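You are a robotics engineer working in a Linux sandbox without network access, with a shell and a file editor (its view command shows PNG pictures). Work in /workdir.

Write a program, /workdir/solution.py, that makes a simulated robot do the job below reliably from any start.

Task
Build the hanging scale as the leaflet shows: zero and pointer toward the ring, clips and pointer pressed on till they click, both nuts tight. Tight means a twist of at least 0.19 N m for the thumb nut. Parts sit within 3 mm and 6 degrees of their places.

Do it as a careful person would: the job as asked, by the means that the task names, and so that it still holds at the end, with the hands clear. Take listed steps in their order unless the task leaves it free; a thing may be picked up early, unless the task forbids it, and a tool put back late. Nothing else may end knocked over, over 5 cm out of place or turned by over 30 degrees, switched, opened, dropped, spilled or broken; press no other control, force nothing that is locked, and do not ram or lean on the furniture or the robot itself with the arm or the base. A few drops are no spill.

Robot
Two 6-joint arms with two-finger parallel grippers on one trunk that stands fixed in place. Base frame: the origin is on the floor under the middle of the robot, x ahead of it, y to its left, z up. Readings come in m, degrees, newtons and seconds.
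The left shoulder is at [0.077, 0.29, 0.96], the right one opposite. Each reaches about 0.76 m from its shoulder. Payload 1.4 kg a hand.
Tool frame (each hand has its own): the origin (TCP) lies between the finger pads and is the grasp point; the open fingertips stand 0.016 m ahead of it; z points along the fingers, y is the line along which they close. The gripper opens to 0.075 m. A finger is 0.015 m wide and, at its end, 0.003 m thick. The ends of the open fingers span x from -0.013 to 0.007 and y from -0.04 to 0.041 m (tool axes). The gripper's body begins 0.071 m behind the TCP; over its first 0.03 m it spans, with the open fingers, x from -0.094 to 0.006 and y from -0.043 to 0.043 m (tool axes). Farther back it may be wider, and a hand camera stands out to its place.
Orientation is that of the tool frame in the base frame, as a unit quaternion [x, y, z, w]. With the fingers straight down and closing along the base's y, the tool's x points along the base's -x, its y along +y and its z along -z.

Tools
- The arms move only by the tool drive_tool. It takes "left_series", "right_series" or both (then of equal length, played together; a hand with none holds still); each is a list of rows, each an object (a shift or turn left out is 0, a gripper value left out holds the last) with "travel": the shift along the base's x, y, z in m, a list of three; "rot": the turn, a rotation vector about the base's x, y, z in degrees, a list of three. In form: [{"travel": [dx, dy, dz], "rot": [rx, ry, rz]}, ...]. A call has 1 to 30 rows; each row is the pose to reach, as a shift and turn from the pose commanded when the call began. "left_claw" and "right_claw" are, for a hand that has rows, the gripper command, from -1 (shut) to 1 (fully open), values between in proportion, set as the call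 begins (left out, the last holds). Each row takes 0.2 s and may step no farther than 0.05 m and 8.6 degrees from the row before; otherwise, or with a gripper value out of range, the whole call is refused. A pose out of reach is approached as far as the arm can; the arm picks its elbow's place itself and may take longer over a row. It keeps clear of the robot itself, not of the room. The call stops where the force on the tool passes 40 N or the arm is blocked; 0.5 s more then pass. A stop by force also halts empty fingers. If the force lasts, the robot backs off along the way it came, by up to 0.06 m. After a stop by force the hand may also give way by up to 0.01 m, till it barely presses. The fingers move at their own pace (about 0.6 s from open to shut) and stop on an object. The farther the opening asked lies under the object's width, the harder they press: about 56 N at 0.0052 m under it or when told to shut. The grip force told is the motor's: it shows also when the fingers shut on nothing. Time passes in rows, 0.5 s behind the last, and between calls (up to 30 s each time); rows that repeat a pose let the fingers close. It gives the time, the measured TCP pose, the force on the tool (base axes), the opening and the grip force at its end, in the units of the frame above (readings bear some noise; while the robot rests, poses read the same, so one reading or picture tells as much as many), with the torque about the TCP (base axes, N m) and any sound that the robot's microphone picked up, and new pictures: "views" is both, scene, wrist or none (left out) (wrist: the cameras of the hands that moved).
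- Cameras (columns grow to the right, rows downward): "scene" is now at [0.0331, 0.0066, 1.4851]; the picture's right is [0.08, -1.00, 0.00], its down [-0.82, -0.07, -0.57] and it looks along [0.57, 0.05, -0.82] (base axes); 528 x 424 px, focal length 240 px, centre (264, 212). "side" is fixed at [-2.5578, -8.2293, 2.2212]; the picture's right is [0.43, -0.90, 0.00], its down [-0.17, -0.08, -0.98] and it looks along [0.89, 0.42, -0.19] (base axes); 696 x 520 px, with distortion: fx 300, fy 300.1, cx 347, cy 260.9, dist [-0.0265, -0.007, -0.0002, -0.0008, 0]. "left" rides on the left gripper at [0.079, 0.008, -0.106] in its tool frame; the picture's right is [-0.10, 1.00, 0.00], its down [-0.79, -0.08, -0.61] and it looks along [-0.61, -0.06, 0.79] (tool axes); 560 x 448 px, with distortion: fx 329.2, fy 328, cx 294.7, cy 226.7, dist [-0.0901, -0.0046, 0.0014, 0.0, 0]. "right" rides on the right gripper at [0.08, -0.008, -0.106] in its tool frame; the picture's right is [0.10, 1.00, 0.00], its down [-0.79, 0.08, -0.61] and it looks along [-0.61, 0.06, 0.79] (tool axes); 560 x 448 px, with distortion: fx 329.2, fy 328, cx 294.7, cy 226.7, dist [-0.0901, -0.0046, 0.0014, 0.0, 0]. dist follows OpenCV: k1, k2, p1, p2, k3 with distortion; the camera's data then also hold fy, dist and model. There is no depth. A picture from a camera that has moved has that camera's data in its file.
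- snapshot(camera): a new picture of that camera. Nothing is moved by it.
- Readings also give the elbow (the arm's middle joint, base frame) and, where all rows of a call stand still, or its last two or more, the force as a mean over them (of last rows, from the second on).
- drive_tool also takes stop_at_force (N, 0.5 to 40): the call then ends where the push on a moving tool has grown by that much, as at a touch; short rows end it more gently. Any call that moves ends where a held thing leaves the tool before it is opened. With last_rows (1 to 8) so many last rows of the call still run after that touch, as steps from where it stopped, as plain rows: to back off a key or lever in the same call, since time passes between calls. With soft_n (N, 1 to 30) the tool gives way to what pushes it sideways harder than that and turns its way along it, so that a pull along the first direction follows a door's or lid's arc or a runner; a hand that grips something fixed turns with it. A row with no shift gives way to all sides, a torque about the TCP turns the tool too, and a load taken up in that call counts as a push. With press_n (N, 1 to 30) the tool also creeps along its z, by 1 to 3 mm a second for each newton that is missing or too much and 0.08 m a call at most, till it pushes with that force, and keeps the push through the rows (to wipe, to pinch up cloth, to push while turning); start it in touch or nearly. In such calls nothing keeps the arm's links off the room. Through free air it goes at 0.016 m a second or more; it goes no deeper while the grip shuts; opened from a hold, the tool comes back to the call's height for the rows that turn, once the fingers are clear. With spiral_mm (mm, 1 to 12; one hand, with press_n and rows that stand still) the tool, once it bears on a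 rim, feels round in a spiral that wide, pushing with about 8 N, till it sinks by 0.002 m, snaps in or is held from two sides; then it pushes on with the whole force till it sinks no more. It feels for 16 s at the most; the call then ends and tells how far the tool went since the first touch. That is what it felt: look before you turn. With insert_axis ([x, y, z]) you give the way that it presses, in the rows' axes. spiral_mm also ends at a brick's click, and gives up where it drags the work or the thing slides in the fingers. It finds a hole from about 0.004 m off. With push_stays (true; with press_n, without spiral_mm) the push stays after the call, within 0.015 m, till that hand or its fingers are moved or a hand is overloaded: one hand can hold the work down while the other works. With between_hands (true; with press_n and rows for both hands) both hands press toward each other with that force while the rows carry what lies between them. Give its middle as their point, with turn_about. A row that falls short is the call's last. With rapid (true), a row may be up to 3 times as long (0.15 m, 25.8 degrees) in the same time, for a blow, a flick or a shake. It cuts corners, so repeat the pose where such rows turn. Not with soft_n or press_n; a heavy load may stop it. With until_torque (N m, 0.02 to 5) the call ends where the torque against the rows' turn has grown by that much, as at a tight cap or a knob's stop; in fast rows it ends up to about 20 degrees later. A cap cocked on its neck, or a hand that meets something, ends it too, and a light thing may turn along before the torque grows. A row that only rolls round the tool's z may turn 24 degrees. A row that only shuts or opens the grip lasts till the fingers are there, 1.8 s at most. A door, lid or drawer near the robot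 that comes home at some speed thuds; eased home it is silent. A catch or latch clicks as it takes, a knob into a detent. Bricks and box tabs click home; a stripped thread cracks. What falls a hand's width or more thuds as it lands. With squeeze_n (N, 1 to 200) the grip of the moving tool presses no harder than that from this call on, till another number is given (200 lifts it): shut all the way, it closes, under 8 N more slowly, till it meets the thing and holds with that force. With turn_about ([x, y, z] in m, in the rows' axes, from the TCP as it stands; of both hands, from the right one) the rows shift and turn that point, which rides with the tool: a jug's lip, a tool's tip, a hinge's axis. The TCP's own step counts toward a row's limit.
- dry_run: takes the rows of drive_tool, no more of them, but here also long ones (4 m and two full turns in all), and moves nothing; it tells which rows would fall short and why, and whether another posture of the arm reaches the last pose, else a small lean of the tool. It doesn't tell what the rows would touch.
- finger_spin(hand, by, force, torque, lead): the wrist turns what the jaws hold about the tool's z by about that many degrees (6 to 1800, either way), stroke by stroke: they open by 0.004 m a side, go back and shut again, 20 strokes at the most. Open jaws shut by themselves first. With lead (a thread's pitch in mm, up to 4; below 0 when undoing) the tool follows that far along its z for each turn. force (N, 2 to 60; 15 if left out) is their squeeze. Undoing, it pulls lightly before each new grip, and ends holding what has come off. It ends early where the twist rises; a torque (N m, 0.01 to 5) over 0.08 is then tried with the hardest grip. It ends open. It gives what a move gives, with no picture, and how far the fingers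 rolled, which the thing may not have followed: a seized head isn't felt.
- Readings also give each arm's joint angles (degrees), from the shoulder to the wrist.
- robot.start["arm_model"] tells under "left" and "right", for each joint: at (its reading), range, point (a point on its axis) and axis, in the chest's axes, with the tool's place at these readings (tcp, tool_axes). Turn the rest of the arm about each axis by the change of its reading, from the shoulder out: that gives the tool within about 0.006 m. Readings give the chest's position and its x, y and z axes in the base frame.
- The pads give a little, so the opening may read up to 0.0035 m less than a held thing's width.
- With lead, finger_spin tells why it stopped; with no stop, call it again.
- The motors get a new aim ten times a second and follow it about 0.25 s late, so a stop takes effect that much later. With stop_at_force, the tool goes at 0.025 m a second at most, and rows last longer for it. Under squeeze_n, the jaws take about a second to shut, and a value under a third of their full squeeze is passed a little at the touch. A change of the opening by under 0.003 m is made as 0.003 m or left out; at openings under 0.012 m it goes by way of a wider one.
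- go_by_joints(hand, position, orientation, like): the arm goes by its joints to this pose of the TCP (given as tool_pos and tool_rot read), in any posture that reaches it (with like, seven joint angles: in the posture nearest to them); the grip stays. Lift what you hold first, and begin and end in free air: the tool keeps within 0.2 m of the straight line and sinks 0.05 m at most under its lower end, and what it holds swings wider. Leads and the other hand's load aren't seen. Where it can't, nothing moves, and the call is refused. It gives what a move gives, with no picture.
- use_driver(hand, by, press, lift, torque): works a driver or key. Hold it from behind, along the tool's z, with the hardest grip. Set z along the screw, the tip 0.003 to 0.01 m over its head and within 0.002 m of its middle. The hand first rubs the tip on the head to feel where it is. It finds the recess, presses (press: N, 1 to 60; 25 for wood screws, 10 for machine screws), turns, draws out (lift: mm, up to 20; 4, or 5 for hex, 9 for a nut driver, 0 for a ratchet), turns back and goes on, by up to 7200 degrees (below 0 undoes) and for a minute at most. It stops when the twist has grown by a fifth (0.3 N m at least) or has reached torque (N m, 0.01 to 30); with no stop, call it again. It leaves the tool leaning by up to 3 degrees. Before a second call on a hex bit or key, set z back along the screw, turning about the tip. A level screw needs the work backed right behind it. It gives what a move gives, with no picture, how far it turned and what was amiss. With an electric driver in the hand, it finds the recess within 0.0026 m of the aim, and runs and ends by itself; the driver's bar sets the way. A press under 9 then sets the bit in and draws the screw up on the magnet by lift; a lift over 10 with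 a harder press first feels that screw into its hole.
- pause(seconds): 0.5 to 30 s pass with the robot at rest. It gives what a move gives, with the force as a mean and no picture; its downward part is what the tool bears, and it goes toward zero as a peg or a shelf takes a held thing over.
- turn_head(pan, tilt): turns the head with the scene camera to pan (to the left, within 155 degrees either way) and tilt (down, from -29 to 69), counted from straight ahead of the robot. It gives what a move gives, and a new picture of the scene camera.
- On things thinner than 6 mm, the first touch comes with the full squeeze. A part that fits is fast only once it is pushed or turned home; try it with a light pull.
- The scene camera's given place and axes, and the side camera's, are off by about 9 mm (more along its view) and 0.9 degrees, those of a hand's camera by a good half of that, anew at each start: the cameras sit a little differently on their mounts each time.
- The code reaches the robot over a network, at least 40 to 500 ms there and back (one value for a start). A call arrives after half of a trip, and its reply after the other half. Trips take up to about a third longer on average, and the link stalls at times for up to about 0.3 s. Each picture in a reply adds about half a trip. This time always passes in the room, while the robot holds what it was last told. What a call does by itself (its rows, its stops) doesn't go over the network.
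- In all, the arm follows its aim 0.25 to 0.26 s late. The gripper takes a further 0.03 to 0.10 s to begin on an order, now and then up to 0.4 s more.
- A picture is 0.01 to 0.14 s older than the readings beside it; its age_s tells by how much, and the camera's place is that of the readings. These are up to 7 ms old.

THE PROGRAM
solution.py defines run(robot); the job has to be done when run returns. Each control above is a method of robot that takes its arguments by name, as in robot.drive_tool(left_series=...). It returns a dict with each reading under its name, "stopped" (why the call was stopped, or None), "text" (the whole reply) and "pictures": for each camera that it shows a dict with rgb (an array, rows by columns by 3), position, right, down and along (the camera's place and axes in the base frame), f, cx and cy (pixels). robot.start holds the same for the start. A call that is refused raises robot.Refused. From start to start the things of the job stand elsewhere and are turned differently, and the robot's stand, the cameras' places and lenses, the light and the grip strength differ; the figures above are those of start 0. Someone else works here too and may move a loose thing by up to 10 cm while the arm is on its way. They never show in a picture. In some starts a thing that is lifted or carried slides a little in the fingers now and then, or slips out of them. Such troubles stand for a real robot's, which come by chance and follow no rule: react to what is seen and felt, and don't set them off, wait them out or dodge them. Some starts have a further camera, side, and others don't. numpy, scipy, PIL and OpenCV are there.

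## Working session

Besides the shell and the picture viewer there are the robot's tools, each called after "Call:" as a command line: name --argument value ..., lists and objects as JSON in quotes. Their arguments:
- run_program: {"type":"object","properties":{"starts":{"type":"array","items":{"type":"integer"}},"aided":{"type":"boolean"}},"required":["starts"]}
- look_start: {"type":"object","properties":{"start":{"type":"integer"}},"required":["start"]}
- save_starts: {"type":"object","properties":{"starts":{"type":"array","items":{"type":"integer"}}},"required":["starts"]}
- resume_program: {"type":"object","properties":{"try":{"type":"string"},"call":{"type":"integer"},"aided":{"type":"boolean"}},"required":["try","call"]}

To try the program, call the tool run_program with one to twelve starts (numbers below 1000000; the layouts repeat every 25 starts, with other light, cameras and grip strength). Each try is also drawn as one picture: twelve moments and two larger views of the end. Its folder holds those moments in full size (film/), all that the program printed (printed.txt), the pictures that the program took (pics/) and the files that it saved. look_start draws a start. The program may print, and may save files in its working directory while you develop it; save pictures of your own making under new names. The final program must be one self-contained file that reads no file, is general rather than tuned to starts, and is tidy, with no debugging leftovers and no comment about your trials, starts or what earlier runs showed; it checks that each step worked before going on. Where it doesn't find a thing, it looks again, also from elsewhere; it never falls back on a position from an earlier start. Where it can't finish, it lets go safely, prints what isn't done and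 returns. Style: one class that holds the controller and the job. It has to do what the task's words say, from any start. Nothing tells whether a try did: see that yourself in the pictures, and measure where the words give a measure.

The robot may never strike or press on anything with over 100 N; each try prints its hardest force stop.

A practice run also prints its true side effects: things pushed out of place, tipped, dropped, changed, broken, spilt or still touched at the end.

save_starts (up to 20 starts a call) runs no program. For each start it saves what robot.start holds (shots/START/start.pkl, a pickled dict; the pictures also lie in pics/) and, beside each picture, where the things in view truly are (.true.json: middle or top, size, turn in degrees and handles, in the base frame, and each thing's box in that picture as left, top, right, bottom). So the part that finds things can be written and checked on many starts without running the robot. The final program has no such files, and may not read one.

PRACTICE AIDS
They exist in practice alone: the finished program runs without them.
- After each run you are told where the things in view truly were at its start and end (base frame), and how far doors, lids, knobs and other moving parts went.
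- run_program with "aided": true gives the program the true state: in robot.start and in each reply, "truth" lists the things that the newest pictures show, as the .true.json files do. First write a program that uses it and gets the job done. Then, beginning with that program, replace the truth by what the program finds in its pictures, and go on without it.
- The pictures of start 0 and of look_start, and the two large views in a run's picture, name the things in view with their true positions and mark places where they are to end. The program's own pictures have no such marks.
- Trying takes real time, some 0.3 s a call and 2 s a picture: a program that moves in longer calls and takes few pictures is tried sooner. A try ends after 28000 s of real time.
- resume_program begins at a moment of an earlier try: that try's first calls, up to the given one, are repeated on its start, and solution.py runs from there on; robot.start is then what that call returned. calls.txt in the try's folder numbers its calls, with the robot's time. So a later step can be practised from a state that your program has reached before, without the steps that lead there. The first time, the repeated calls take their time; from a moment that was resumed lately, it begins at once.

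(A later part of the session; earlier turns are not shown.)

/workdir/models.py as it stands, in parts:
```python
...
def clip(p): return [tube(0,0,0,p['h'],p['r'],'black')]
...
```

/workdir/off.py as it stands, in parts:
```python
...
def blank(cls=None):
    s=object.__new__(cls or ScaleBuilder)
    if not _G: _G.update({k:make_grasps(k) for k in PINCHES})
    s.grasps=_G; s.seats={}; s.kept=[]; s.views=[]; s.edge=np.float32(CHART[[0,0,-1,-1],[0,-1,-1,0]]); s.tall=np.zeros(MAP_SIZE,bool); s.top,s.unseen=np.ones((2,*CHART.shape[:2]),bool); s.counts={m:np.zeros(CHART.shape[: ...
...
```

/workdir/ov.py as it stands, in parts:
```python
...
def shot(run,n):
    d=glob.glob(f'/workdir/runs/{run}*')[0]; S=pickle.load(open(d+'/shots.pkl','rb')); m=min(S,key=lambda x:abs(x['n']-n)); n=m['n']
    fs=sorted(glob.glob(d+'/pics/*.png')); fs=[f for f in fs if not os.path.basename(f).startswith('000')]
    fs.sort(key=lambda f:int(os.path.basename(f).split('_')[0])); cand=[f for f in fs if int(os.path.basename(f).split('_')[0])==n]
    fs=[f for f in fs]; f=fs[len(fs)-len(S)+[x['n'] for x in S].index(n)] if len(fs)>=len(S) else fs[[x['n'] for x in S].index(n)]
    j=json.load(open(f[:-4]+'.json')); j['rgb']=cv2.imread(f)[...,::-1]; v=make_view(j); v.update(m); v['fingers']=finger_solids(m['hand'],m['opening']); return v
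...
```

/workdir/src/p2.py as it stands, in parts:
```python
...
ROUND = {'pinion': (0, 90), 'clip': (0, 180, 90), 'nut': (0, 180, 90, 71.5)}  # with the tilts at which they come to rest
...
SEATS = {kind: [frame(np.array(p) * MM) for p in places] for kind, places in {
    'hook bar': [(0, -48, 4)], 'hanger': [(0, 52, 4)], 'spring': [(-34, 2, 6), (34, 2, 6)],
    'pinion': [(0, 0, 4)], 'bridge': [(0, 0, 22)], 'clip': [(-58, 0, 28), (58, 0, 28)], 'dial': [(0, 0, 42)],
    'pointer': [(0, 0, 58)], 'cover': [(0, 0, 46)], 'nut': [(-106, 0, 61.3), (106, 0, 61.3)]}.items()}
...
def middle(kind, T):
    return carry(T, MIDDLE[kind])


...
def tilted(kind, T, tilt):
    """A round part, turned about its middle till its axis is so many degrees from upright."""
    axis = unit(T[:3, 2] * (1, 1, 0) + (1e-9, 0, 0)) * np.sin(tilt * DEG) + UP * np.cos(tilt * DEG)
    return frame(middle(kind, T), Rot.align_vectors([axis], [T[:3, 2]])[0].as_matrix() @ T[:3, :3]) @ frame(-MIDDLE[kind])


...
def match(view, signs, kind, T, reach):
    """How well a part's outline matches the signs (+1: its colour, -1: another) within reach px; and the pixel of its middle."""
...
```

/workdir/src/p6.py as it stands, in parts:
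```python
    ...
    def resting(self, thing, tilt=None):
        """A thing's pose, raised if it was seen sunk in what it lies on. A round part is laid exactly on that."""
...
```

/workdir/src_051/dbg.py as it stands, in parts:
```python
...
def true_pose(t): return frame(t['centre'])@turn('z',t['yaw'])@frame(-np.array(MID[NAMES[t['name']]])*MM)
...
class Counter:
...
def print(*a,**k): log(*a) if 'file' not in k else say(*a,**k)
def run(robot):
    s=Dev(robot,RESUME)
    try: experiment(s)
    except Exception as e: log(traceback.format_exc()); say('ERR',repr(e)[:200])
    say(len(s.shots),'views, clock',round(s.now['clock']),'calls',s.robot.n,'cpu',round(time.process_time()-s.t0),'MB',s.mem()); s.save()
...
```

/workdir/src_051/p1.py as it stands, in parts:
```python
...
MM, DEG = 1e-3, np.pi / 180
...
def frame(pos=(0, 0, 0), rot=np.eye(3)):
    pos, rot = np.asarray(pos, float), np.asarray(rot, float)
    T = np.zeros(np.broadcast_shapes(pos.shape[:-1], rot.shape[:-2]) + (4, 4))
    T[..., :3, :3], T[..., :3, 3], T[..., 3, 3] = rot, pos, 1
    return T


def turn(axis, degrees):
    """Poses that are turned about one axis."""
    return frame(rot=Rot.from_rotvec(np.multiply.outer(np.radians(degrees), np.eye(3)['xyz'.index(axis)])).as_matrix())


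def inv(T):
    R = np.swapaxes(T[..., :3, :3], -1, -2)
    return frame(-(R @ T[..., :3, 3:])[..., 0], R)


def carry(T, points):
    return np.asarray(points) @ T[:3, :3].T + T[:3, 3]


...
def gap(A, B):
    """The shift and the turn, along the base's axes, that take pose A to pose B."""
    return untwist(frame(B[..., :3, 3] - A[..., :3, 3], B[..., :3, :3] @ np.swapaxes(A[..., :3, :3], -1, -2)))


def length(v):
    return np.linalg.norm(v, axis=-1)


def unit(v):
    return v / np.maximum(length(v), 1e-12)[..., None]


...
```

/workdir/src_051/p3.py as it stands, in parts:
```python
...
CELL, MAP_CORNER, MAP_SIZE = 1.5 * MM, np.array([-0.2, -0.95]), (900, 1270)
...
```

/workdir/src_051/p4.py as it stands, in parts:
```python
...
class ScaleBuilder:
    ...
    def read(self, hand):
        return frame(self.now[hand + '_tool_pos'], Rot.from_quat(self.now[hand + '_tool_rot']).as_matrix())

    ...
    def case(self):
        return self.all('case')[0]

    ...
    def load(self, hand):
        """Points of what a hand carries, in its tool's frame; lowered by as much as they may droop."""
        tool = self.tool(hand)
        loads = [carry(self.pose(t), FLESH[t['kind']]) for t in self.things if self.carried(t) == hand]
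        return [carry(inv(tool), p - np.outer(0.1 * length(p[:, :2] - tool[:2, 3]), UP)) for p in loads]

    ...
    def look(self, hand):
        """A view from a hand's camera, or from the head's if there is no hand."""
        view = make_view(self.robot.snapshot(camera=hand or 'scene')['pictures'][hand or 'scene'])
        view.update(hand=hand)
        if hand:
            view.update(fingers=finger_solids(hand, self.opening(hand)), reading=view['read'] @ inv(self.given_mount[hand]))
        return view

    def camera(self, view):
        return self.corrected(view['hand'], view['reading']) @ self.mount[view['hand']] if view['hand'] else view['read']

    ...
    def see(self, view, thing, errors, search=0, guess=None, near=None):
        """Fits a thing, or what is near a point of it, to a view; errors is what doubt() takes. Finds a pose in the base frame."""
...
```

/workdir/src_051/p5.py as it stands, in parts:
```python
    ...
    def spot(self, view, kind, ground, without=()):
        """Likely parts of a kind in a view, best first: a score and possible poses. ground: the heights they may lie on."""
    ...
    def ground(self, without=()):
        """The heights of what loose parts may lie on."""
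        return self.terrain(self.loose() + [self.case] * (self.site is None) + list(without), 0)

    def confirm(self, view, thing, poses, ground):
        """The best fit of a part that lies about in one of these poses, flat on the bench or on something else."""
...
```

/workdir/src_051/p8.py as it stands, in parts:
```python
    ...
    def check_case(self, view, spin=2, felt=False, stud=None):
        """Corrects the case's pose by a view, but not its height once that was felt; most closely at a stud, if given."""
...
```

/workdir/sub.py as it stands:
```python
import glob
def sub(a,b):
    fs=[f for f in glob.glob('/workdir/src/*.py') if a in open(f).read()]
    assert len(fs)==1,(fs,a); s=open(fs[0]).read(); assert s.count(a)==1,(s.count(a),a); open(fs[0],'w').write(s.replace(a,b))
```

```bash
cd /workdir && cat > t10.py <<'EOF'
# tilt of lying nuts from glances, against the truth
exec(open('/workdir/ov.py').read().split("if __name__")[0])
from multiprocessing import Pool
def job(d):
    S=pickle.load(open(d+'/shots.pkl','rb')); run=d.split('/')[-1]; o=[]
    for m in S:
        ff=[f for f in m['fits'] if f[0]=='nut']
        if not ff or any(h for k,T,h,se in m['poses']): continue
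        T=max(ff,key=lambda f:f[2])[1]; tr=[x for x in m['truth'] if x['name']=='thumb nut']
        if not tr or abs(T[2,2])>.7: continue
        x=min(tr,key=lambda x:length(np.array(x['centre'])-T[:3,3]))
        if length(np.array(x['centre'])-middle('nut',T))>.015 or not 60<x['tilt']<100: continue
        v=shot(run,m['n']); s=blank(); h=v['hand']; s.mount={h:v['mount']}; s.camera=lambda v:v['camera']; s.look=lambda h:v; s.site=1
        s.things=[dict(kind=k,T=P,hand=None,seat=None) for k,P,hh,se in v['poses'] if k!='nut' or length(P[:3,3]-T[:3,3])>.03]; t=dict(kind='nut',T=T,hand=None,seat=None); s.things.append(t)
        s.bench=[t for t in s.things if t['kind']=='cradle'][0]['T'][2,3]; s.tall=np.zeros(MAP_SIZE,bool)
        ang=np.degrees(np.arccos(unit(v['camera'][:3,3]-middle('nut',T))@tilted('nut',T,81)[:3,2])); dist=length(v['camera'][:3,3]-T[:3,3])
        signs=s.signs(v,'brass',[t]); r=[]
        for tilt in (90,71.5):
            f=s.see(v,t,(4,2,1.5,5),6,s.resting(t,tilt)); r.append((f['share'],f['count'],match(v,signs,'nut',f['seen'],0)[0]))
        o.append((run[-3:],m['n'],m['tag'],x['tilt'],ang,dist,*r[0],*r[1]))
    return o
if __name__=='__main__':
    with Pool(12) as p: R=sum(p.map(job,sorted(glob.glob('/workdir/runs/051*')+glob.glob('/workdir/runs/047*'))),[])
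    pickle.dump(R,open('/workdir/v/t10.pkl','wb'))
    for lo,hi in((0,25),(25,40),(40,55),(55,70),(70,110),(110,180)):
        for name,sel in(('90',lambda r:r[3]>85),('72',lambda r:r[3]<76)):
            A=np.array([r[6:] for r in R if lo<=r[4]<hi and sel(r)])
            if len(A): sg=1 if name=='90' else -1; print(lo,hi,name,len(A),'share ok %.2f'%np.mean(sg*(A[:,0]-A[:,3])>0),'count ok %.2f'%np.mean(sg*(A[:,1]*(2-1/A[:,0].clip(.1))-A[:,4]*(2-1/A[:,3].clip(.1)))>0),'match ok %.2f'%np.mean(sg*(A[:,2]-A[:,5])>0),'dshare %.2f+-%.2f'%((A[:,0]-A[:,3]).mean(),(A[:,0]-A[:,3]).std()),'dmatch %.3f+-%.3f'%((A[:,2]-A[:,5]).mean(),(A[:,2]-A[:,5]).std()))
EOF
time python t10.py
```

```text
0 25 90 36 share ok 0.47 count ok 0.58 match ok 0.25 dshare 0.03+-0.23 dmatch 0.001+-0.116
0 25 72 17 share ok 0.59 count ok 0.47 match ok 0.71 dshare -0.09+-0.26 dmatch -0.068+-0.171
25 40 72 3 share ok 0.67 count ok 0.67 match ok 1.00 dshare -0.05+-0.08 dmatch -0.035+-0.014
40 55 90 1 share ok 1.00 count ok 1.00 match ok 1.00 dshare 0.42+-0.00 dmatch 0.124+-0.000
70 110 90 28 share ok 1.00 count ok 1.00 match ok 1.00 dshare 0.22+-0.08 dmatch 0.092+-0.040
70 110 72 6 share ok 1.00 count ok 1.00 match ok 1.00 dshare -0.38+-0.09 dmatch -0.096+-0.020
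110 180 90 27 share ok 1.00 count ok 1.00 match ok 1.00 dshare 0.23+-0.09 dmatch 0.081+-0.050
110 180 72 11 share ok 0.36 count ok 0.36 match ok 0.45 dshare -0.07+-0.09 dmatch -0.045+-0.051
real	0m34.810s
user	0m41.685s
sys	0m1.841s
```

```bash
cd /workdir && python - <<'EOF'
from sub import sub
sub('''        view, kind, guesses = self.look(hand), thing['kind'], [thing['T']]
        if kind in ROUND:
            glancing = unit(thing['T'][:3, 3] - self.camera(view)[:3, 3])[2] > -0.6
            lying = kind == 'nut' and abs(thing['T'][2, 2]) < 0.7
            guesses = [self.resting(thing, tilt) for tilt in (ROUND[kind][2:] if lying else [None])]
            errors = errors[0], 3 if glancing else 0.3, 2 if lying else 0.3, errors[3]
        found = max((self.see(view, thing, errors, search, T) for T in guesses), key=lambda found: found['share'])
''','''        view, kind, guess = self.look(hand), thing['kind'], thing['T']
        if kind in ROUND:
            glancing = unit(guess[:3, 3] - self.camera(view)[:3, 3])[2] > -0.6
            guess, errors = self.resting(thing), (errors[0], 3 if glancing else 0.3, 0.3, errors[3])
        found = self.see(view, thing, errors, search, guess)
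''')
sub("def resting(self, thing, tilt=None):","def resting(self, thing):")
sub("tilted(kind, T, tilt or min(","tilted(kind, T, min(")
EOF
cat > t11.py <<'EOF'
# spot + confirm on lying nuts, against the truth
exec(open('/workdir/ov.py').read().split("if __name__")[0])
from multiprocessing import Pool
def job(d):
    S=pickle.load(open(d+'/shots.pkl','rb')); run=d.split('/')[-1]; o=[]
    for m in S:
        ff=[f for f in m['fits'] if f[0]=='nut']
        if not ff or any(h for k,T,h,se in m['poses']) or m['tag'] in('take','put','draw_near','release','tighten'): continue
        T=max(ff,key=lambda f:f[2])[1]; tr=[x for x in m['truth'] if x['name']=='thumb nut']
        if not tr: continue
        x=min(tr,key=lambda x:length(np.array(x['centre'])-T[:3,3]))
        if length(np.array(x['centre'])-middle('nut',T))>.02: continue
        v=shot(run,m['n']); s=blank(); h=v['hand']; s.mount={h:v['mount']}; s.camera=lambda v:v['camera']; s.look=lambda h:v; s.site=1; s.root={'left':np.array([.077,.29,.96]),'right':np.array([.077,-.29,.96])}
        s.things=[dict(kind=k,T=P,hand=None,seat=None) for k,P,hh,se in v['poses'] if k!='nut' or length(P[:3,3]-T[:3,3])>.03]
        s.bench=[t for t in s.things if t['kind']=='cradle'][0]['T'][2,3]; s.tall=np.zeros(MAP_SIZE,bool); g=s.ground()
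        c=[(sc,P) for sc,P in s.spot(v,'nut',g) if length(middle('nut',P[0])-middle('nut',T))<.02]
        if not c: o.append('%d:none'%m['n']); continue
        f=s.confirm(v,dict(kind='nut'),c[0][1],g); e=np.degrees(np.arccos(f['T'][2,2]))
        ang=np.degrees(np.arccos(unit(v['camera'][:3,3]-middle('nut',T))@f['T'][:3,2]))
        o.append('%d:%d/%.0f(a%.0f d%.0f %.2f)'%(m['n'],x['tilt'],e,ang,1e3*length(v['camera'][:3,3]-T[:3,3]),f['share'])+' <<<'*int(abs(e-x['tilt'])>8) if abs(e-x['tilt'])>5 or x['tilt']<85 else '.')
    return run[-3:]+' '+' '.join(o)
if __name__=='__main__':
    with Pool(12) as p: print('\n'.join(p.map(job,sorted(glob.glob('/workdir/runs/051*')+glob.glob('/workdir/runs/047*')))))
EOF
time python t11.py
```

```text
107 
108 749:0/5(a4 d193 1.00) 1089:0/6(a5 d191 0.50)
109 
110 885:none 1074:none
111 1056:0/5(a13 d197 0.49) 1058:0/63(a47 d222 0.61) <<< 1390:none
112 
113 
114 
115 721:0/7(a8 d184 0.52) 933:0/1(a5 d182 1.00)
116 871:none 1088:0/63(a51 d197 0.48) <<< 1090:0/8(a34 d224 0.57)
117 659:none
118 906:0/68(a53 d188 0.50) <<< 908:0/1(a1 d224 1.00)
119 
120 725:0/7(a13 d199 0.46) 727:0/5(a7 d222 0.79) 894:0/2(a3 d194 0.60)
121 
122 709:0/2(a5 d189 0.90)
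123 704:0/75(a61 d195 0.55) <<< 915:none
124 
125 
127 817:none 970:none
real	0m12.357s
user	0m17.335s
sys	0m0.830s
```

```bash
cd /workdir && python - <<'EOF'
import pickle,collections
R=pickle.load(open('v/t10.pkl','rb'))
print(collections.Counter((r[2],int(r[4]//35)) for r in R))
EOF
cat src/dbg.py
```

```text
Counter({('take', 0): 55, ('take', 3): 30, ('take', 2): 25, ('put', 3): 13, ('take', 4): 2, ('put', 4): 1, ('draw_near', 1): 1, ('draw_near', 2): 1, ('put', 0): 1})

import pickle, time, traceback, os
np.set_printoptions(precision=1, suppress=True, linewidth=220)
LOG = open('log.txt', 'w')
def log(*a): print(*a, file=LOG, flush=True)
NAMES={'scale case':'case','ring hanger':'hanger','hook bar':'hook bar','coil spring':'spring','brass pinion':'pinion','bearing bridge':'bridge','push clip':'clip','thumb nut':'nut','scale pointer':'pointer','scale dial':'dial','glazed cover':'cover'}
MID={'case':(0,0,33),'hanger':(0,40.5,8),'hook bar':(0,-11.5,8.5),'spring':(0,0,6.5),'pinion':(0,0,30),'bridge':(0,0,3),'clip':(0,0,6),'nut':(0,0,16.5),'pointer':(0,21,6),'dial':(0,0,5.5),'cover':(0,0,15)}
def true_pose(t): return frame(t['centre'])@turn('z',t['yaw'])@frame(-np.array(MID[NAMES[t['name']]])*MM)
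def mmdeg(x): return x*np.r_[[1e3]*3,[1/DEG]*3]
def brief(T): return '%s h%.1f t%.1f'%(T[:3,3]*1e3,heading(T),np.degrees(np.arccos(np.clip(T[2,2],-1,1))))
class Counter:
    def __init__(c,robot,n): c.robot,c.n,c.start,c.last,c.Refused=robot,n,robot.start,None,robot.Refused
    def __getattr__(c,name):
        def f(**k):
            c.n+=1; c.last=getattr(c.robot,name)(**k); return c.last
        return f
class Dev(ScaleBuilder):
    tag=''; verbose=False; keep=True
    def __init__(s,robot,resume=None):
        s.shots=[]; s.t0=time.process_time()
        if resume:
            d=min((pickle.load(open(r,'rb')) for r in resume),key=lambda d:sum(length(np.subtract(d['state']['now'][h+'_tool_pos'],robot.start[h+'_tool_pos'])) for h in HANDS)); s.__dict__.update(d['state']); s.robot=Counter(robot,d['n'])
            if 'v2' not in d['state']:
                s.bench+=.0011; s.case['T']=raised(s.case['T'],.0011)
                for t in s.things:
                    if t['seat'] is not None: t['seat']=raised(t['seat'],-.0011)
            s.v2=1; s.heard=''; s.kept=[]
            for t in s.things: t.setdefault('drawn',[]); t.setdefault('felt',False); t.setdefault('depth',0)
            s.grasps,s.seats,s.views={kind: make_grasps(kind) for kind in PINCHES},{},[]
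        else: super().__init__(Counter(robot,0)); s.v2=1
    def checkpoint(s,name):
        if not s.keep: return
        st={k:v for k,v in s.__dict__.items() if k not in('robot','grasps','seats','views','shots','t0','verbose','keep','route','fetch')}
        st['now']={k:v for k,v in s.now.items() if k!='pictures'}; st['counts']={k:v.astype(np.float32) for k,v in st['counts'].items()}
        pickle.dump(dict(state=st,n=s.robot.n),open('ck_%d.pkl'%s.robot.n,'wb')); log('CHECKPOINT',name,s.robot.n,'t=%.0f'%s.now['clock'])
    def look(s,hand):
        v=super().look(hand); v['n']=s.robot.n; tr=s.robot.last.get('truth')
        s.shots.append(dict(n=v['n'],hand=hand,opening=hand and s.opening(hand),truth=tr,tag=s.tag,camera=s.camera(v),mount=hand and s.mount[hand],reading=v.get('reading'),
                            poses=[(t['kind'],s.pose(t),t['hand'],t['seat'] is not None) for t in s.things],fits=[]))
        return v
    def see(s,view,thing,*a,**k):
        f=super().see(view,thing,*a,**k)
        if 'T' in thing:
            log('  see #%d'%view['n'],(view['hand'] or 'h')[0],thing['kind'],round(f['share'],2),f['count'],mmdeg(gap(s.pose(thing),f['T'])))
            if s.shots and s.shots[-1]['n']==view['n']: s.shots[-1]['fits'].append((thing['kind'],f['T'],f['share']))
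        return f
    def call(s,name,**k):
        r=super().call(name,**k)
        if r['stopped']: log('  STOP',s.robot.n,name,r['stopped'])
        if s.verbose or name!='drive_tool' or any(x in k for x in('press_n','stop_at_force','until_torque')):
            h=k.get('hand') or ('left' if 'left_series' in k else 'right')
            log('  call',s.robot.n,name,{a:b for a,b in k.items() if 'series' not in a and a!='insert_axis'},h[0],s.tool(h)[:3,3]*1e3,'F',np.array(r[h+'_ft_force']),'w %.1f'%(1e3*s.opening(h)),r[h+'_finger_force'],s.extra(r))
        elif s.extra(r): log('  note',s.robot.n,s.extra(r))
        return r
    def extra(s,r):
        keys=('stops so far','mean force','joints allow','clock','_tool_','_ft_force','_wrist_torque','_grip_width','_finger_force','_joint angles','_elbow','chest ','head pan')
        return ' | '.join(l for l in r['text'].split('\n') if l.strip() and not any(k in l.split(':')[0] for k in keys))[:400]
    def rel(s,kind,seat=None):
        tr=[t for t in (s.shots[-1]['truth'] or []) if t['name'] in NAMES]
        c=[true_pose(t) for t in tr if NAMES[t['name']]=='case']; p=[true_pose(t) for t in tr if NAMES[t['name']]==kind]
        if not c or not p: return 'n/a'
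        seat=SEATS[kind][0] if seat is None else seat
        x=min((mmdeg(gap(seat,inv(c[0])@T)) for T in p),key=lambda x:length(x[:3]))
        if kind in TWO_WAYS: x[5]=(x[5]+90)%180-90
        x[5]*=kind not in ROUND; return np.r_[x[[0,1,2,5]],min([t for t in tr if NAMES[t['name']]==kind],key=lambda t:length((inv(c[0])@true_pose(t))[:3,3]-seat[:3,3]))['tilt']]
    def add(s,kind,T):
        if T is not None: log('add',kind,brief(T@frame(MIDDLE[kind])),'#%d'%s.robot.n)
        return super().add(kind,T)
    def face_case(s,v): r=super().face_case(v); log('votes',r)
    def save(s): pickle.dump(s.shots,open('shots.pkl','wb'))
    def mem(s): import resource; return resource.getrusage(0).ru_maxrss//1024
say=print
def print(*a,**k): log(*a) if 'file' not in k else say(*a,**k)
def run(robot):
    s=Dev(robot,RESUME)
    try: experiment(s)
    except Exception as e: log(traceback.format_exc()); say('ERR',repr(e)[:200])
    say(len(s.shots),'views, clock',round(s.now['clock']),'calls',s.robot.n,'cpu',round(time.process_time()-s.t0),'MB',s.mem()); s.save()
def traced(name,show):
    def f(s,*a,**k):
        log('>',name,*show(s,*a,**k),'[call %d]'%s.robot.n); s.tag=name; t=time.process_time()
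        r=getattr(ScaleBuilder,name)(s,*a,**k)
        if name=='route': log('<route %.1f'%r[0],r[1],r[2],'tilt %.0f'%slant(r[3]@s.grasps[a[0]['kind']]['tool'][r[2]],UP),'from',brief(r[3]),'to',None if r[4] is None else brief(r[4]),'cpu %.1f'%(time.process_time()-t))
        elif name=='work_spot': log('<spot',brief(r))
        elif name=='lower': log('<left %.1f'%(r*1e3),'Fz',s.now[a[0]+'_ft_force'][2])
        elif name=='grip': log('<w %.1f'%(1e3*s.opening(a[0])))
        elif name in('take','fit_part','insert'): log('<',name,r)
        return r
    setattr(Dev,name,f)
for n in('seek','take','put','draw_near','route'): traced(n,lambda s,t,*a,**k:(t['kind'],))
for n in('work_spot','move_case','empty_hands','seek_case','draw_back'): traced(n,lambda s,*a,**k:())
def quiet(name,show):
    def f(s,*a,**k):
        r=getattr(ScaleBuilder,name)(s,*a,**k); log('  '+name,show(s,r,*a)); return r
    setattr(Dev,name,f)
quiet('lower',lambda s,r,h,*a:'left %.1f Fz %.1f'%(r*1e3,s.now[h+'_ft_force'][2]))
quiet('grip',lambda s,r,h,*a:'w %.1f'%(1e3*s.opening(h)))
for n in('fit_part','tighten'): traced(n,lambda s,*a,**k:a)
for n in('insert','straighten','gauge','cap'): traced(n,lambda s,t,*a,**k:(t['kind'],))
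quiet('offset',lambda s,r,t,seat,*a:'#%d %s true %s'%(s.robot.n,mmdeg(r*1)@np.kron(np.eye(2),s.case['T'][:3,:3]),s.rel(t['kind'],seat)))
def _settle(s,hand,goal,*a,**k):
    n=s.robot.n; ScaleBuilder.settle(s,hand,goal,*a,**k)
    if s.tag=='insert' and s.loud: log('  settle',s.robot.n-n,mmdeg(gap(goal,s.tool(hand)))[:3]@s.case['T'][:3,:3])
Dev.settle=_settle; Dev.loud=False

def _release(s,thing,seat,*a):
    try: r=ScaleBuilder.release(s,thing,seat,*a)
    finally: log('RELEASE',thing['kind'],'#%d'%s.robot.n,'est',None if thing['seat'] is None else mmdeg(gap(seat,thing['seat']))[[0,1,5]],'true',s.rel(thing['kind'],seat))
    return r
Dev.release=_release
def _persist(s,step,*a):
    try: ScaleBuilder.persist(s,step,*a)
    except Exception: log(traceback.format_exc()); raise
    s.checkpoint('%s %s'%(s.tag,a if len(a)!=1 else ''))
Dev.persist=_persist
def _survey(s): ScaleBuilder.survey(s); s.checkpoint('survey')
Dev.survey=_survey

def _bear(s,hand,path,point,force):
    ScaleBuilder.bear(s,hand,path,point,force); log('  bear',s.robot.n,force,'moved',mmdeg(gap(path[-1],s.tool(hand))),'F',np.array(s.now[hand+'_ft_force']),s.heard[-20:])
Dev.bear=_bear
def final(s):
    v=s.glance(middle('case',s.case['T']),0.33); s.park('left'); s.park('right')
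    if v: log('FINAL',' | '.join('%s %s'%(k,s.rel(k,SEATS[k][i])) for k,i in ORDER))
```

```bash
cd /workdir && cat > t11.py <<'EOF'
# spot + confirm on loose nuts, against the truth
exec(open('/workdir/ov.py').read().split("if __name__")[0])
from multiprocessing import Pool
def job(d):
    S=pickle.load(open(d+'/shots.pkl','rb')); run=d.split('/')[-1]; o=[]
    for m in S:
        if m['fits'] or not m['hand'] or any(h for k,T,h,se in m['poses']) or not any(k=='cradle' for k,*_ in m['poses']): continue
        for x in m['truth'] or []:
            if x['name']!='thumb nut' or x['centre'][2]>.775: continue
            p=carry(inv(m['camera']),np.array(x['centre']))
            if length(p)>.265 or p[2]/length(p)<.85: continue
            v=shot(run,m['n']); s=blank(); h=v['hand']; s.mount={h:v['mount']}; s.camera=lambda v:v['camera']; s.look=lambda h:v; s.site=1; s.root={'left':np.array([.077,.29,.96]),'right':np.array([.077,-.29,.96])}
            s.things=[dict(kind=k,T=P,hand=None,seat=None) for k,P,hh,se in v['poses'] if k!='nut']
            s.bench=[t for t in s.things if t['kind']=='cradle'][0]['T'][2,3]; s.tall=np.zeros(MAP_SIZE,bool); g=s.ground()
            c=[(sc,P) for sc,P in s.spot(v,'nut',g) if length(middle('nut',P[0])-x['centre'])<.025]
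            if not c: o.append('%d:none'%m['n']); continue
            f=s.confirm(v,dict(kind='nut'),c[0][1],g); e=np.degrees(np.arccos(f['T'][2,2])); ok=c[0][0]>.62 and f['share']>.5 and c[0][0]+f['share']>1.4
            ang=np.degrees(np.arccos(unit(v['camera'][:3,3]-middle('nut',f['T']))@f['T'][:3,2]))
            o.append('%d:%d/%.0f(a%.0f %.2f)'%(m['n'],x['tilt'],e,ang,f['share'])+(' <<<' if ok else ' rej')*int(abs(e-x['tilt'])>8) if abs(e-x['tilt'])>6 else '.' if x['tilt']>85 or x['tilt']<20 else ':')
    return run[-3:]+' '+' '.join(o)
if __name__=='__main__':
    with Pool(12) as p: print('\n'.join(p.map(job,sorted(glob.glob('/workdir/runs/051*')+glob.glob('/workdir/runs/047*')))))
EOF
time python t11.py
```

```text
107 . . .
108 . . . .
109 57:90/72(a84 0.62) rej . .
110 . . .
111 66:none . . . .
112 . . . . . . . . . . . . . . . .
113 . . . . . . . : : . . . . . . . . . . . . . . . .
114 . . . . .
115 . . . : : : : :
116 . . . .
117 . 66:none . . : : : : : : :
118 . . .
119 . . : : : : : : : : : : :
120 . .
121 : . : . : . . . . : . 554:90/71(a7 0.80) <<<
122 . . : .
123 . 72:none .
124 58:none . .
125 . . . 84:none . . . . . . . . . . . . . .
127 . . .
real	0m42.990s
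user	1m0.803s
sys	0m1.765s
```

```bash
cd /workdir && cat nl.py; for r in 115 118; do echo == $r; grep -n "tighten\|Trying\|RELEASE nut" runs/051_start$r/log.txt | cut -c1-150; done; grep -h -B1 "^< insert" runs/051*/log.txt runs/047*/log.txt | grep -c offset; for f in runs/051*/log.txt runs/047*/log.txt; do awk '/^> insert nut/{n=1} n&&/offset/{l=$0} n&&/^< insert/{print l; n=0} /^> (fit_part|empty)/{n=0}' $f; done | cut -c1-130
```

```text
# nl.py RUN from to : nut log in brief
import sys,re
L=open(f'/workdir/runs/{sys.argv[1]}/log.txt').read().split('\n'); a,b=map(int,sys.argv[2:4]); n=0
for l in L:
    m=re.search(r'(?:\[call |#|call |STOP )(\d+)',l)
    if m: n=int(m[1])
    if a<=n<=b and not l.startswith('  see') and not l.startswith('> route'):
        l=re.sub(r'\s+',' ',l); l=re.sub(r"drive_tool \{'(\w+)': ([\d.]+)\}",r'\1 \2',l); l=re.sub(r'(offset #\d+ \[ ?\S+ \S+ \S+) \S+ \S+ \S+ ?\]',r'\1]',l); print(l[:int(sys.argv[4]) if sys.argv[4:] else 120])
== 115
876:RELEASE nut #721 est [0. 0. 0.] true [-0.2  0.1  0.2 -0.   0. ]
878:> tighten 0 [call 721]
947:RELEASE nut #816 est [0. 0. 0.] true [-0.6  0.2  0.8  0.   0. ]
948:Trying again: a nut is not tight.
971:> tighten 0 [call 828]
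992:RELEASE nut #855 est [0. 0. 0.] true [ 0.5 -0.1  0.  -0.   0. ]
993:CHECKPOINT tighten ('nut', 0) 855 t=1388
1098:RELEASE nut #933 est [0. 0. 0.] true [ 0.4 -0.4  0.2 -0.   0. ]
1100:> tighten 1 [call 933]
1140:RELEASE nut #1036 est None true [ 11.7  -8.6 -66.5  -0.   71. ]
1141:Trying again: the nut is not in its place.
== 118
748:Trying again: the case has moved.
1141:RELEASE nut #908 est [0. 0. 0.] true [-0.2 -0.1  0.2  0.   0. ]
1143:> tighten 0 [call 908]
1168:RELEASE nut #939 est None true [-0.8 -0.9  0.5  0.   0. ]
1169:Trying again: the nut is not in its place.
1205:Trying again: the case has moved.
1211:Trying again: the arm met something on its way, or lost its load.
1219:Trying again: the hand met something, or lost its load.
1227:Trying again: the hand met something, or lost its load.
1240:Trying again: the hand met something, or lost its load.
188
  offset #718 [-1.7 -0.5  0.6 -0.1  0.6 -0.1] true [-0.2  0.1  0.2 -0.   0. ]
  offset #930 [-1.2 -0.2  0.2  0.5  0.4 -0.2] true [ 0.4 -0.4  0.2 -0.   0. ]
  offset #868 [-0.6  1.   0.4  0.5 -0.1 -0.3] true [0.2 0.6 0.2 0.  0. ]
  offset #1085 [-0.7  1.1  0.7  0.8  0.   0.3] true [ 0.4 -0.4  0.2  0.   0. ]
  offset #656 [-1.6  0.2 -0.1  0.9 -0.3  0.3] true [ 0.2  0.6  0.2 -0.   0. ]
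  offset #1154 [-0.2 -0.2 -0.8 -0.2 -0.4  0.4] true [ 4.3 -0.9  0.2 -0.  19. ]
  offset #903 [-0.5 -0.6  0.9 -0.3 -0.1 -0.1] true [-0.2 -0.1  0.2  0.   0. ]
  offset #766 [ 2.   2.3 -4.2  0.9 -0.3 -0.1] true [ 6.4  4.2 -4.8 -0.  18. ]
  offset #1181 [  0.6   0.6 -20.2   0.4  -0.1  -1.2] true [ 48.6 -79.5 -66.8   0.   72. ]
  offset #722 [ 0.3 -0.8  0.5  0.3  0.3  0.3] true [-0.2  0.1  0.2  0.   0. ]
  offset #891 [ 0.7 -0.6  0.3 -0.3 -0.8 -0.5] true [-0.3 -0.7  0.2 -0.   0. ]
  offset #706 [-1.2  0.6  0.4  0.1 -0.1  0.6] true [-0.7  0.8  0.2 -0.   0. ]
  offset #701 [ 1.  -0.2  0.9 -0.3 -0.1 -0.1] true [ 0.3  0.9  0.2 -0.   0. ]
  offset #912 [ 0.8 -0.2  0.6 -0.1 -0.   0. ] true [-0.   1.3  0.2  0.   0. ]
  offset #814 [-0.5  0.7  0.4 -0.6 -0.2  0.3] true [0.7 1.4 0.2 0.  0. ]
  offset #967 [-0.6 -0.3  0.3 -0.5  1.1  0.6] true [ 0.  -0.   0.2 -0.   0. ]
  offset #746 [-0.   1.1  0.8  0.1  0.5 -0.6] true [ 0.6 -0.7  0.2 -0.   0. ]
  offset #1086 [ 1.4 -0.6  0.9  0.1  0.2  0.2] true [0.1 0.4 0.2 0.  0. ]
  offset #882 [ 0.2  0.4  0.5 -0.4  0.4 -1. ] true [ 0.3 -1.   0.2  0.   0. ]
  offset #1071 [ 0.9 -0.7  0.1 -0.2  0.1 -0.9] true [ 0.   0.4  0.2 -0.   0. ]
  offset #1053 [-0.1 -0.1  0.8 -0.3  0.7 -0.4] true [ 0.2  0.6  0.2 -0.   0. ]
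  offset #1387 [ 0.8  0.9  0.1 -0.   0.1  0.1] true [-0.1 -0.3  0.2  0.   0. ]
```

```bash
cd /workdir && cat > t12.py <<'EOF'
# replay of the case's tracking in the strokes: yaw error, stud error (mm, in case axes)
exec(open('/workdir/ov.py').read().split("if __name__")[0])
from multiprocessing import Pool
def job(d):
    S=pickle.load(open(d+'/shots.pkl','rb')); run=d.split('/')[-1]; o=[]; T=None; last=0
    for m in S:
        if m['tag']!='tighten' or not m['hand']: T=None; continue
        tr=[true_pose(x) for x in m['truth'] or [] if x['name']=='scale case']
        if not tr or not m['fits']: continue
        v=shot(run,m['n']); s=blank(); h=v['hand']; s.mount={h:v['mount']}; s.camera=lambda v:v['camera']; s.site=1
        C=[P for k,P,hh,se in v['poses'] if k=='case'][0]
        s.things=[dict(kind=k,T=P,hand=None,seat=inv(C)@P if se else None) for k,P,hh,se in v['poses']]
        tip=(v['camera']@inv(v['mount']))[:3,3]; seat=min(SEATS['nut'],key=lambda q:length((C@q)[:3,3]-tip))
        if length((C@seat)[:2,3]-tip[:2])>.02: T=None; continue
        if T is not None: s.case['T']=frame((*T[:2,3],C[2,3]),T[:3,:3])
        else: o.append('|')
        fs=[]; see=s.see
        def spy(*a,**kw): f=see(*a,**kw); fs.append(f['share']); return f
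        s.see=spy; ok=s.check_case(v,2,True,seat); T=s.case['T']
        e=(T@seat)[:2,3]-(tr[0]@seat)[:2,3]; e=1e3*e@tr[0][:2,:2]
        o.append('%d:%.0f(%.0f,%.0f)%s'%(m['n'],gap(tr[0],T)[5]/DEG,*e,'' if ok else 'LOST')+('[%s]'%' '.join('%.0f'%(100*f) for f in fs) if V else ''))
    return run[-3:]+' '+' '.join(o)
V='-v' in sys.argv
if __name__=='__main__':
    ds=[d for a in sys.argv[1:] if a!='-v' for d in sorted(glob.glob('/workdir/runs/'+a+'*'))]
    with Pool(12) as p: print('\n'.join(l for l in p.map(job,ds) if len(l)>6))
EOF
python t12.py 051_start115 051_start118 -v; python t12.py 051_start116 051_start12[037] 047
```

```text
115 | 729:1(4,0)[50 49 69] 741:1(3,1)[38 44 43] 750:2(2,-0)[36 46 41] 759:1(2,1)[41 42 41] 768:1(2,1)[32 38 34] 777:1(2,-1)[31 39 39] 787:1(2,1)[41 41 40] 797:1(2,1)[39 39 35] 807:1(2,1)[41 40 41] 816:1(2,-0)[57 50] | 835:0(1,2)[80 77] 847:0(1,2)[80 77] 853:2(1,-3)[68 2] | 939:3(2,4)[22 67 16] 951:4(2,6)[76 40]
118 | 916:1(3,1)[51 50 71] 928:2(0,0)[30 50 40]
116 | 879:-0(0,1) 890:0(0,1) 901:-0(-0,2) 912:0(-0,2) 923:1(-1,-0) 934:0(0,1) 943:-0(0,0) 952:-0(-0,1) 963:0(-0,2) 972:-0(0,1) 978:0(0,1) 984:-0(-0,2) 990:0(-0,1) 997:-0(-1,2) | 1098:3(-1,5) 1109:3(0,4) 1119:2(-0,3) 1128:0(-1,-2) 1138:-1(-1,-3) 1149:-0(-1,-1) 1159:1(0,0) 1170:0(-1,-2) 1181:0(-1,0) 1192:-0(1,-0) 1203:-1(1,0) 1214:-1(2,-2) 1225:-1(0,-0) 1236:-1(-0,-3) 1247:-1(-1,-3) 1258:-0(1,-0) 1268:-1(-1,-2) 1279:-1(-1,-3) 1290:-1(0,-1) 1301:-1(-0,-1) 1312:0(1,1) 1323:0(1,1) 1334:-1(-0,-2) 1345:-0(1,-0) 1356:-1(1,-2) 1367:-1(-1,-3) 1378:-1(1,-1) 1389:-1(0,-2) 1400:-1(1,-2) 1406:-0(-1,-2) 1413:-1(1,-2)
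120 | 734:-5(2,8) 746:1(0,-3) 755:1(-0,-3) 766:0(-1,-1) 777:1(-1,-2) 787:0(0,-4) 798:1(-1,-1) 809:0(0,-2) 820:0(-0,-3) 830:0(-0,-3) 836:1(-0,-2) 843:3(3,-6) | 901:-0(1,2) 912:0(1,2) 922:1(0,2) 933:0(1,3) 944:0(0,1) 954:0(0,1) 964:0(1,2) 974:-0(1,1) 985:-0(1,1) 994:-0(2,1) 1000:-0(1,1) 1007:-1(2,2)
123 | 710:1(-1,-1) 722:1(-3,-2) 733:1(-2,-1) 744:1(-3,-2) 754:0(-1,-1) 765:1(-2,-1) 775:1(-2,-1) 786:1(-3,-2) 797:1(-2,-2) 808:0(-2,-1) 813:1(-2,-1) 820:1(-1,-1) | 922:0(-0,1) 934:0(-3,-1) 944:0(-2,-1) 955:0(-2,-1) 966:1(-2,-1) 976:-0(-2,-1) 986:0(-2,-1) 997:1(-2,-0) 1008:0(-2,-2) 1017:0(-3,-2) 1022:1(-2,-1) 1029:0(-2,2)
127 | 824:1(2,2) 836:1(3,4) 846:1(2,3) 857:1(2,3) 867:0(2,4) 878:0(2,4) 887:1(3,2) 897:1(2,3) 906:1(2,4) 916:1(2,4) 921:1(2,3) 928:0(4,2) | 977:-0(4,-2) 990:1(6,-0) 1001:0(6,-0) 1010:0(6,-0) 1021:-0(7,-2) 1032:0(7,0) 1043:-0(9,-3) 1054:-0(9,-3) 1065:-0(9,-2) 1076:-0(10,-2) 1087:-0(1,-0) 1098:0(6,-0) 1108:0(8,-1) 1118:0(2,1) 1128:-0(5,-1) 1139:-0(6,-1) 1148:0(6,1) 1159:0(5,1) 1169:-0(5,-0) 1179:0(6,1) 1186:-0(5,-1)
108 | 757:2(0,-3) 769:0(0,2) 779:0(0,2) 789:0(1,2) 799:-0(1,2) 809:-0(2,3) 819:0(0,1) 829:0(-0,2) 840:0(1,2) 850:-0(0,3) 855:-0(1,2) 862:1(0,1) | 1097:1(-1,-1) 1109:1(-1,-0) 1120:1(-1,-1) 1131:1(-0,-0) 1142:1(-1,0) 1153:1(-0,-2) 1164:1(-1,-1) 1175:1(-1,-1) 1185:1(-1,-1) 1195:0(-1,-2) 1201:0(-1,-1) 1206:1(-1,-3) 1211:1(-1,-1) 1217:0(-1,-2) 1222:1(-1,-0) 1228:0(-1,-0)
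110 | 893:1(3,-0) 905:1(1,-1) 915:1(2,1) 925:1(1,-0) 936:2(2,0) 946:1(1,1) 956:1(1,0) 967:1(0,1) 977:2(-0,-1) 988:1(0,1) 994:1(1,1) 1000:4(1,-6) | 1082:1(0,3) 1094:1(-0,0) 1104:2(-0,0) 1114:1(-1,0) 1124:0(-0,-1) 1135:1(-0,1) 1145:1(-0,0) 1156:0(-0,-1) 1166:1(-1,-2) 1177:1(-1,0) 1182:1(-0,0) 1188:0(-2,1)
111 | 1064:2(-0,-5) 1076:1(-0,-3) 1087:1(-1,-3) 1098:1(-1,-4) 1109:0(-1,-2) 1120:0(-1,-2) 1131:-0(-1,-3) 1141:0(0,-3) 1152:1(-1,-3) 1162:1(-1,-2) 1173:-0(-1,-2) 1184:0(-1,-1) 1195:0(0,-2) 1206:-0(0,-2) 1216:0(-1,-3) 1227:1(-0,-3) 1238:1(-1,-3) 1249:0(-0,-2) 1260:1(-1,-2) 1265:1(-1,-3) 1271:0(-1,-2) 1277:0(1,-1) 1283:0(-0,-1) 1288:0(-1,-2) 1293:0(-0,-2) 1298:1(-0,-2) 1304:0(0,-1) 1310:1(-1,-2) 1316:0(-1,-3) 1322:1(-1,-2) 1328:-0(0,-0) | 1396:1(-1,-2) 1407:1(-1,-2) 1416:2(-1,-1) 1427:2(-0,-1) 1438:2(-1,-2) 1448:1(-1,-3) 1459:1(-1,-1) 1469:1(-2,-2) 1480:2(-1,-1) 1491:1(-1,-2) 1496:2(-0,-1) 1502:1(-0,-2) 1507:1(-0,-1) 1513:1(-1,-3) 1519:1(-0,-3) 1524:1(0,-3) 1530:1(-1,-1) 1536:1(-1,-3) 1542:1(-1,-3) 1547:2(-0,-1) 1552:1(-1,-2) 1558:2(-1,-3) 1564:1(-1,-2) 1570:1(-0,-3) 1576:4(-1,4) 1582:4(-1,2) 1588:4(-1,2) 1595:3(-3,3)
```

```bash
cd /workdir && python - <<'EOF'
from sub import sub
sub('''        close = stud is not None and self.see(view, self.case, (1.5, 0.05, 0.02, 0.02), 0, found['T'], stud[:3, 3])
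        self.case['T'] = (close if close and close['share'] > 0.45 else found)['T']
        return True
''','''        self.case['T'] = found['T']
        if stud is not None:
            self.check_stud(view, stud[:3, 3])
        return True

    def check_stud(self, view, stud):
        """Corrects the case's pose by what shows around a stud. A miss across the ear is taken as a turn of the case."""
        T, found = self.case['T'], self.see(view, self.case, (1.5, 0.05, 0.02, 0.02), near=stud)
        if found['share'] < 0.6:
            wide = self.see(view, self.case, (6, 0.05, 0.02, 0.02), 30, near=stud)
            found = wide if wide['share'] > found['share'] + 0.1 else found
        if found['share'] > 0.45:
            x, y, _ = carry(inv(T) @ found['T'], stud)
            self.case['T'] = found['T'] @ frame(stud) @ turn('z', np.degrees(np.arctan(y / x))) @ frame(-stud)
''')
EOF
python t12.py 051_start115 051_start118 051_start127 -v; python t12.py 051_start120 047_start11[01]
```

```text
115 | 729:1(4,0)[50 49 69] 741:1(4,1)[38 38 47 61] 750:2(4,-0)[35 44 41 52] 759:1(4,1)[42 42 42 58] 768:1(3,2)[32 37 33 50] 777:1(3,-1)[31 39 38 55] 787:1(3,1)[41 40 44 60] 797:1(4,1)[39 38 35 52] 807:1(3,1)[40 40 40 54] 816:1(2,-0)[57 50 50] | 835:0(1,2)[80 77] 847:0(1,2)[80 78] 853:0(1,-0)[69 2 81] | 939:1(1,-1)[22 67 16 71] 951:0(3,-0)[80 68]
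118 | 916:1(3,1)[51 50 71] 928:2(3,-0)[30 50 39 54]
127 | 824:1(2,2)[76 72] 836:1(3,4)[59 76] 846:1(2,3)[63 81] 857:1(2,3)[61 81] 867:0(2,4)[66 77] 878:0(2,4)[67 73] 887:1(3,2)[69 69] 897:1(2,3)[65 76] 906:0(1,4)[65 70] 916:1(2,4)[65 72] 921:1(2,3)[69 75] 928:0(4,2)[78 61] | 977:-0(4,-2)[60 61] 990:1(6,-0)[57 57 56] 1001:0(6,-0)[54 53 63] 1010:0(6,-0)[54 55 62] 1021:-0(7,-2)[55 55 65] 1032:1(7,0)[51 55 64] 1043:-0(9,-3)[50 54 60 61] 1054:-0(9,-3)[53 53 58 54] 1065:0(9,-2)[55 54 53 57] 1076:-0(10,-2)[47 53 50 50] 1087:-0(1,-0)[58 54 55] 1098:0(6,-0)[54 55 65] 1108:0(8,-1)[56 65] 1118:0(2,1)[56 60 61] 1128:-0(5,-1)[55 54 59] 1139:-0(6,-1)[56 59 62] 1148:0(6,1)[54 55 69] 1159:0(5,1)[53 52 67] 1169:-0(5,-1)[55 55 54] 1179:0(6,1)[57 72] 1186:-0(5,-1)[54 54 76]
120 | 734:-1(1,-1) 746:1(0,-3) 755:1(-0,-3) 766:0(-1,-1) 777:1(-1,-2) 787:0(0,-4) 798:1(-1,-1) 809:1(0,-2) 820:0(-0,-3) 830:0(-0,-3) 836:1(-0,-2) 843:1(3,-2) | 901:-0(1,2) 912:0(1,2) 922:0(0,2) 933:0(1,3) 944:0(0,1) 954:0(0,1) 964:0(1,2) 974:-0(1,1) 985:-0(1,1) 994:-0(2,1) 1000:-0(1,1) 1007:-0(2,2)
110 | 893:1(3,-0) 905:1(1,-0) 915:1(3,1) 925:1(3,0) 936:1(2,0) 946:1(1,1) 956:1(3,1) 967:1(2,2) 977:1(2,0) 988:1(1,1) 994:1(3,1) 1000:1(4,-0) | 1082:1(0,3) 1094:1(-0,0) 1104:1(-0,0) 1114:1(-1,0) 1124:0(-0,-1) 1135:1(-0,1) 1145:1(-0,0) 1156:0(-0,-1) 1166:1(-1,-2) 1177:1(-1,0) 1182:0(-0,0) 1188:0(-2,1)
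111 | 1064:0(-0,-2) 1076:1(-0,-3) 1087:1(-1,-3) 1098:1(-1,-4) 1109:0(-1,-2) 1120:1(-1,-2) 1131:0(-1,-2) 1141:0(0,-3) 1152:1(-1,-3) 1162:0(-1,-2) 1173:0(-1,-2) 1184:0(-1,-1) 1195:0(0,-2) 1206:0(0,-2) 1216:0(-1,-3) 1227:1(-0,-3) 1238:1(-1,-3) 1249:0(-0,-2) 1260:1(-1,-2) 1265:1(-1,-3) 1271:0(-1,-2) 1277:0(1,-1) 1283:0(-0,-2) 1288:0(-1,-2) 1293:0(-0,-2) 1298:1(-0,-2) 1304:0(-0,-1) 1310:0(-1,-2) 1316:0(-1,-3) 1322:1(-1,-2) 1328:-0(0,-0) | 1396:1(-1,-2) 1407:1(-1,-2) 1416:2(-1,-1) 1427:2(-0,-1) 1438:2(-1,-2) 1448:1(-1,-3) 1459:2(-1,-1) 1469:1(-2,-2) 1480:2(-1,-1) 1491:1(-1,-2) 1496:2(-0,-1) 1502:1(-1,-1) 1507:1(-0,-1) 1513:1(-0,-3) 1519:1(-0,-3) 1524:1(0,-3) 1530:1(-1,-1) 1536:1(-1,-3) 1542:1(-1,-3) 1547:2(-0,-1) 1552:1(-1,-2) 1558:1(-1,-3) 1564:1(-1,-2) 1570:1(-0,-3) 1576:1(0,-2) 1582:1(-1,-3) 1588:1(-0,-4) 1595:0(-3,-1)
```

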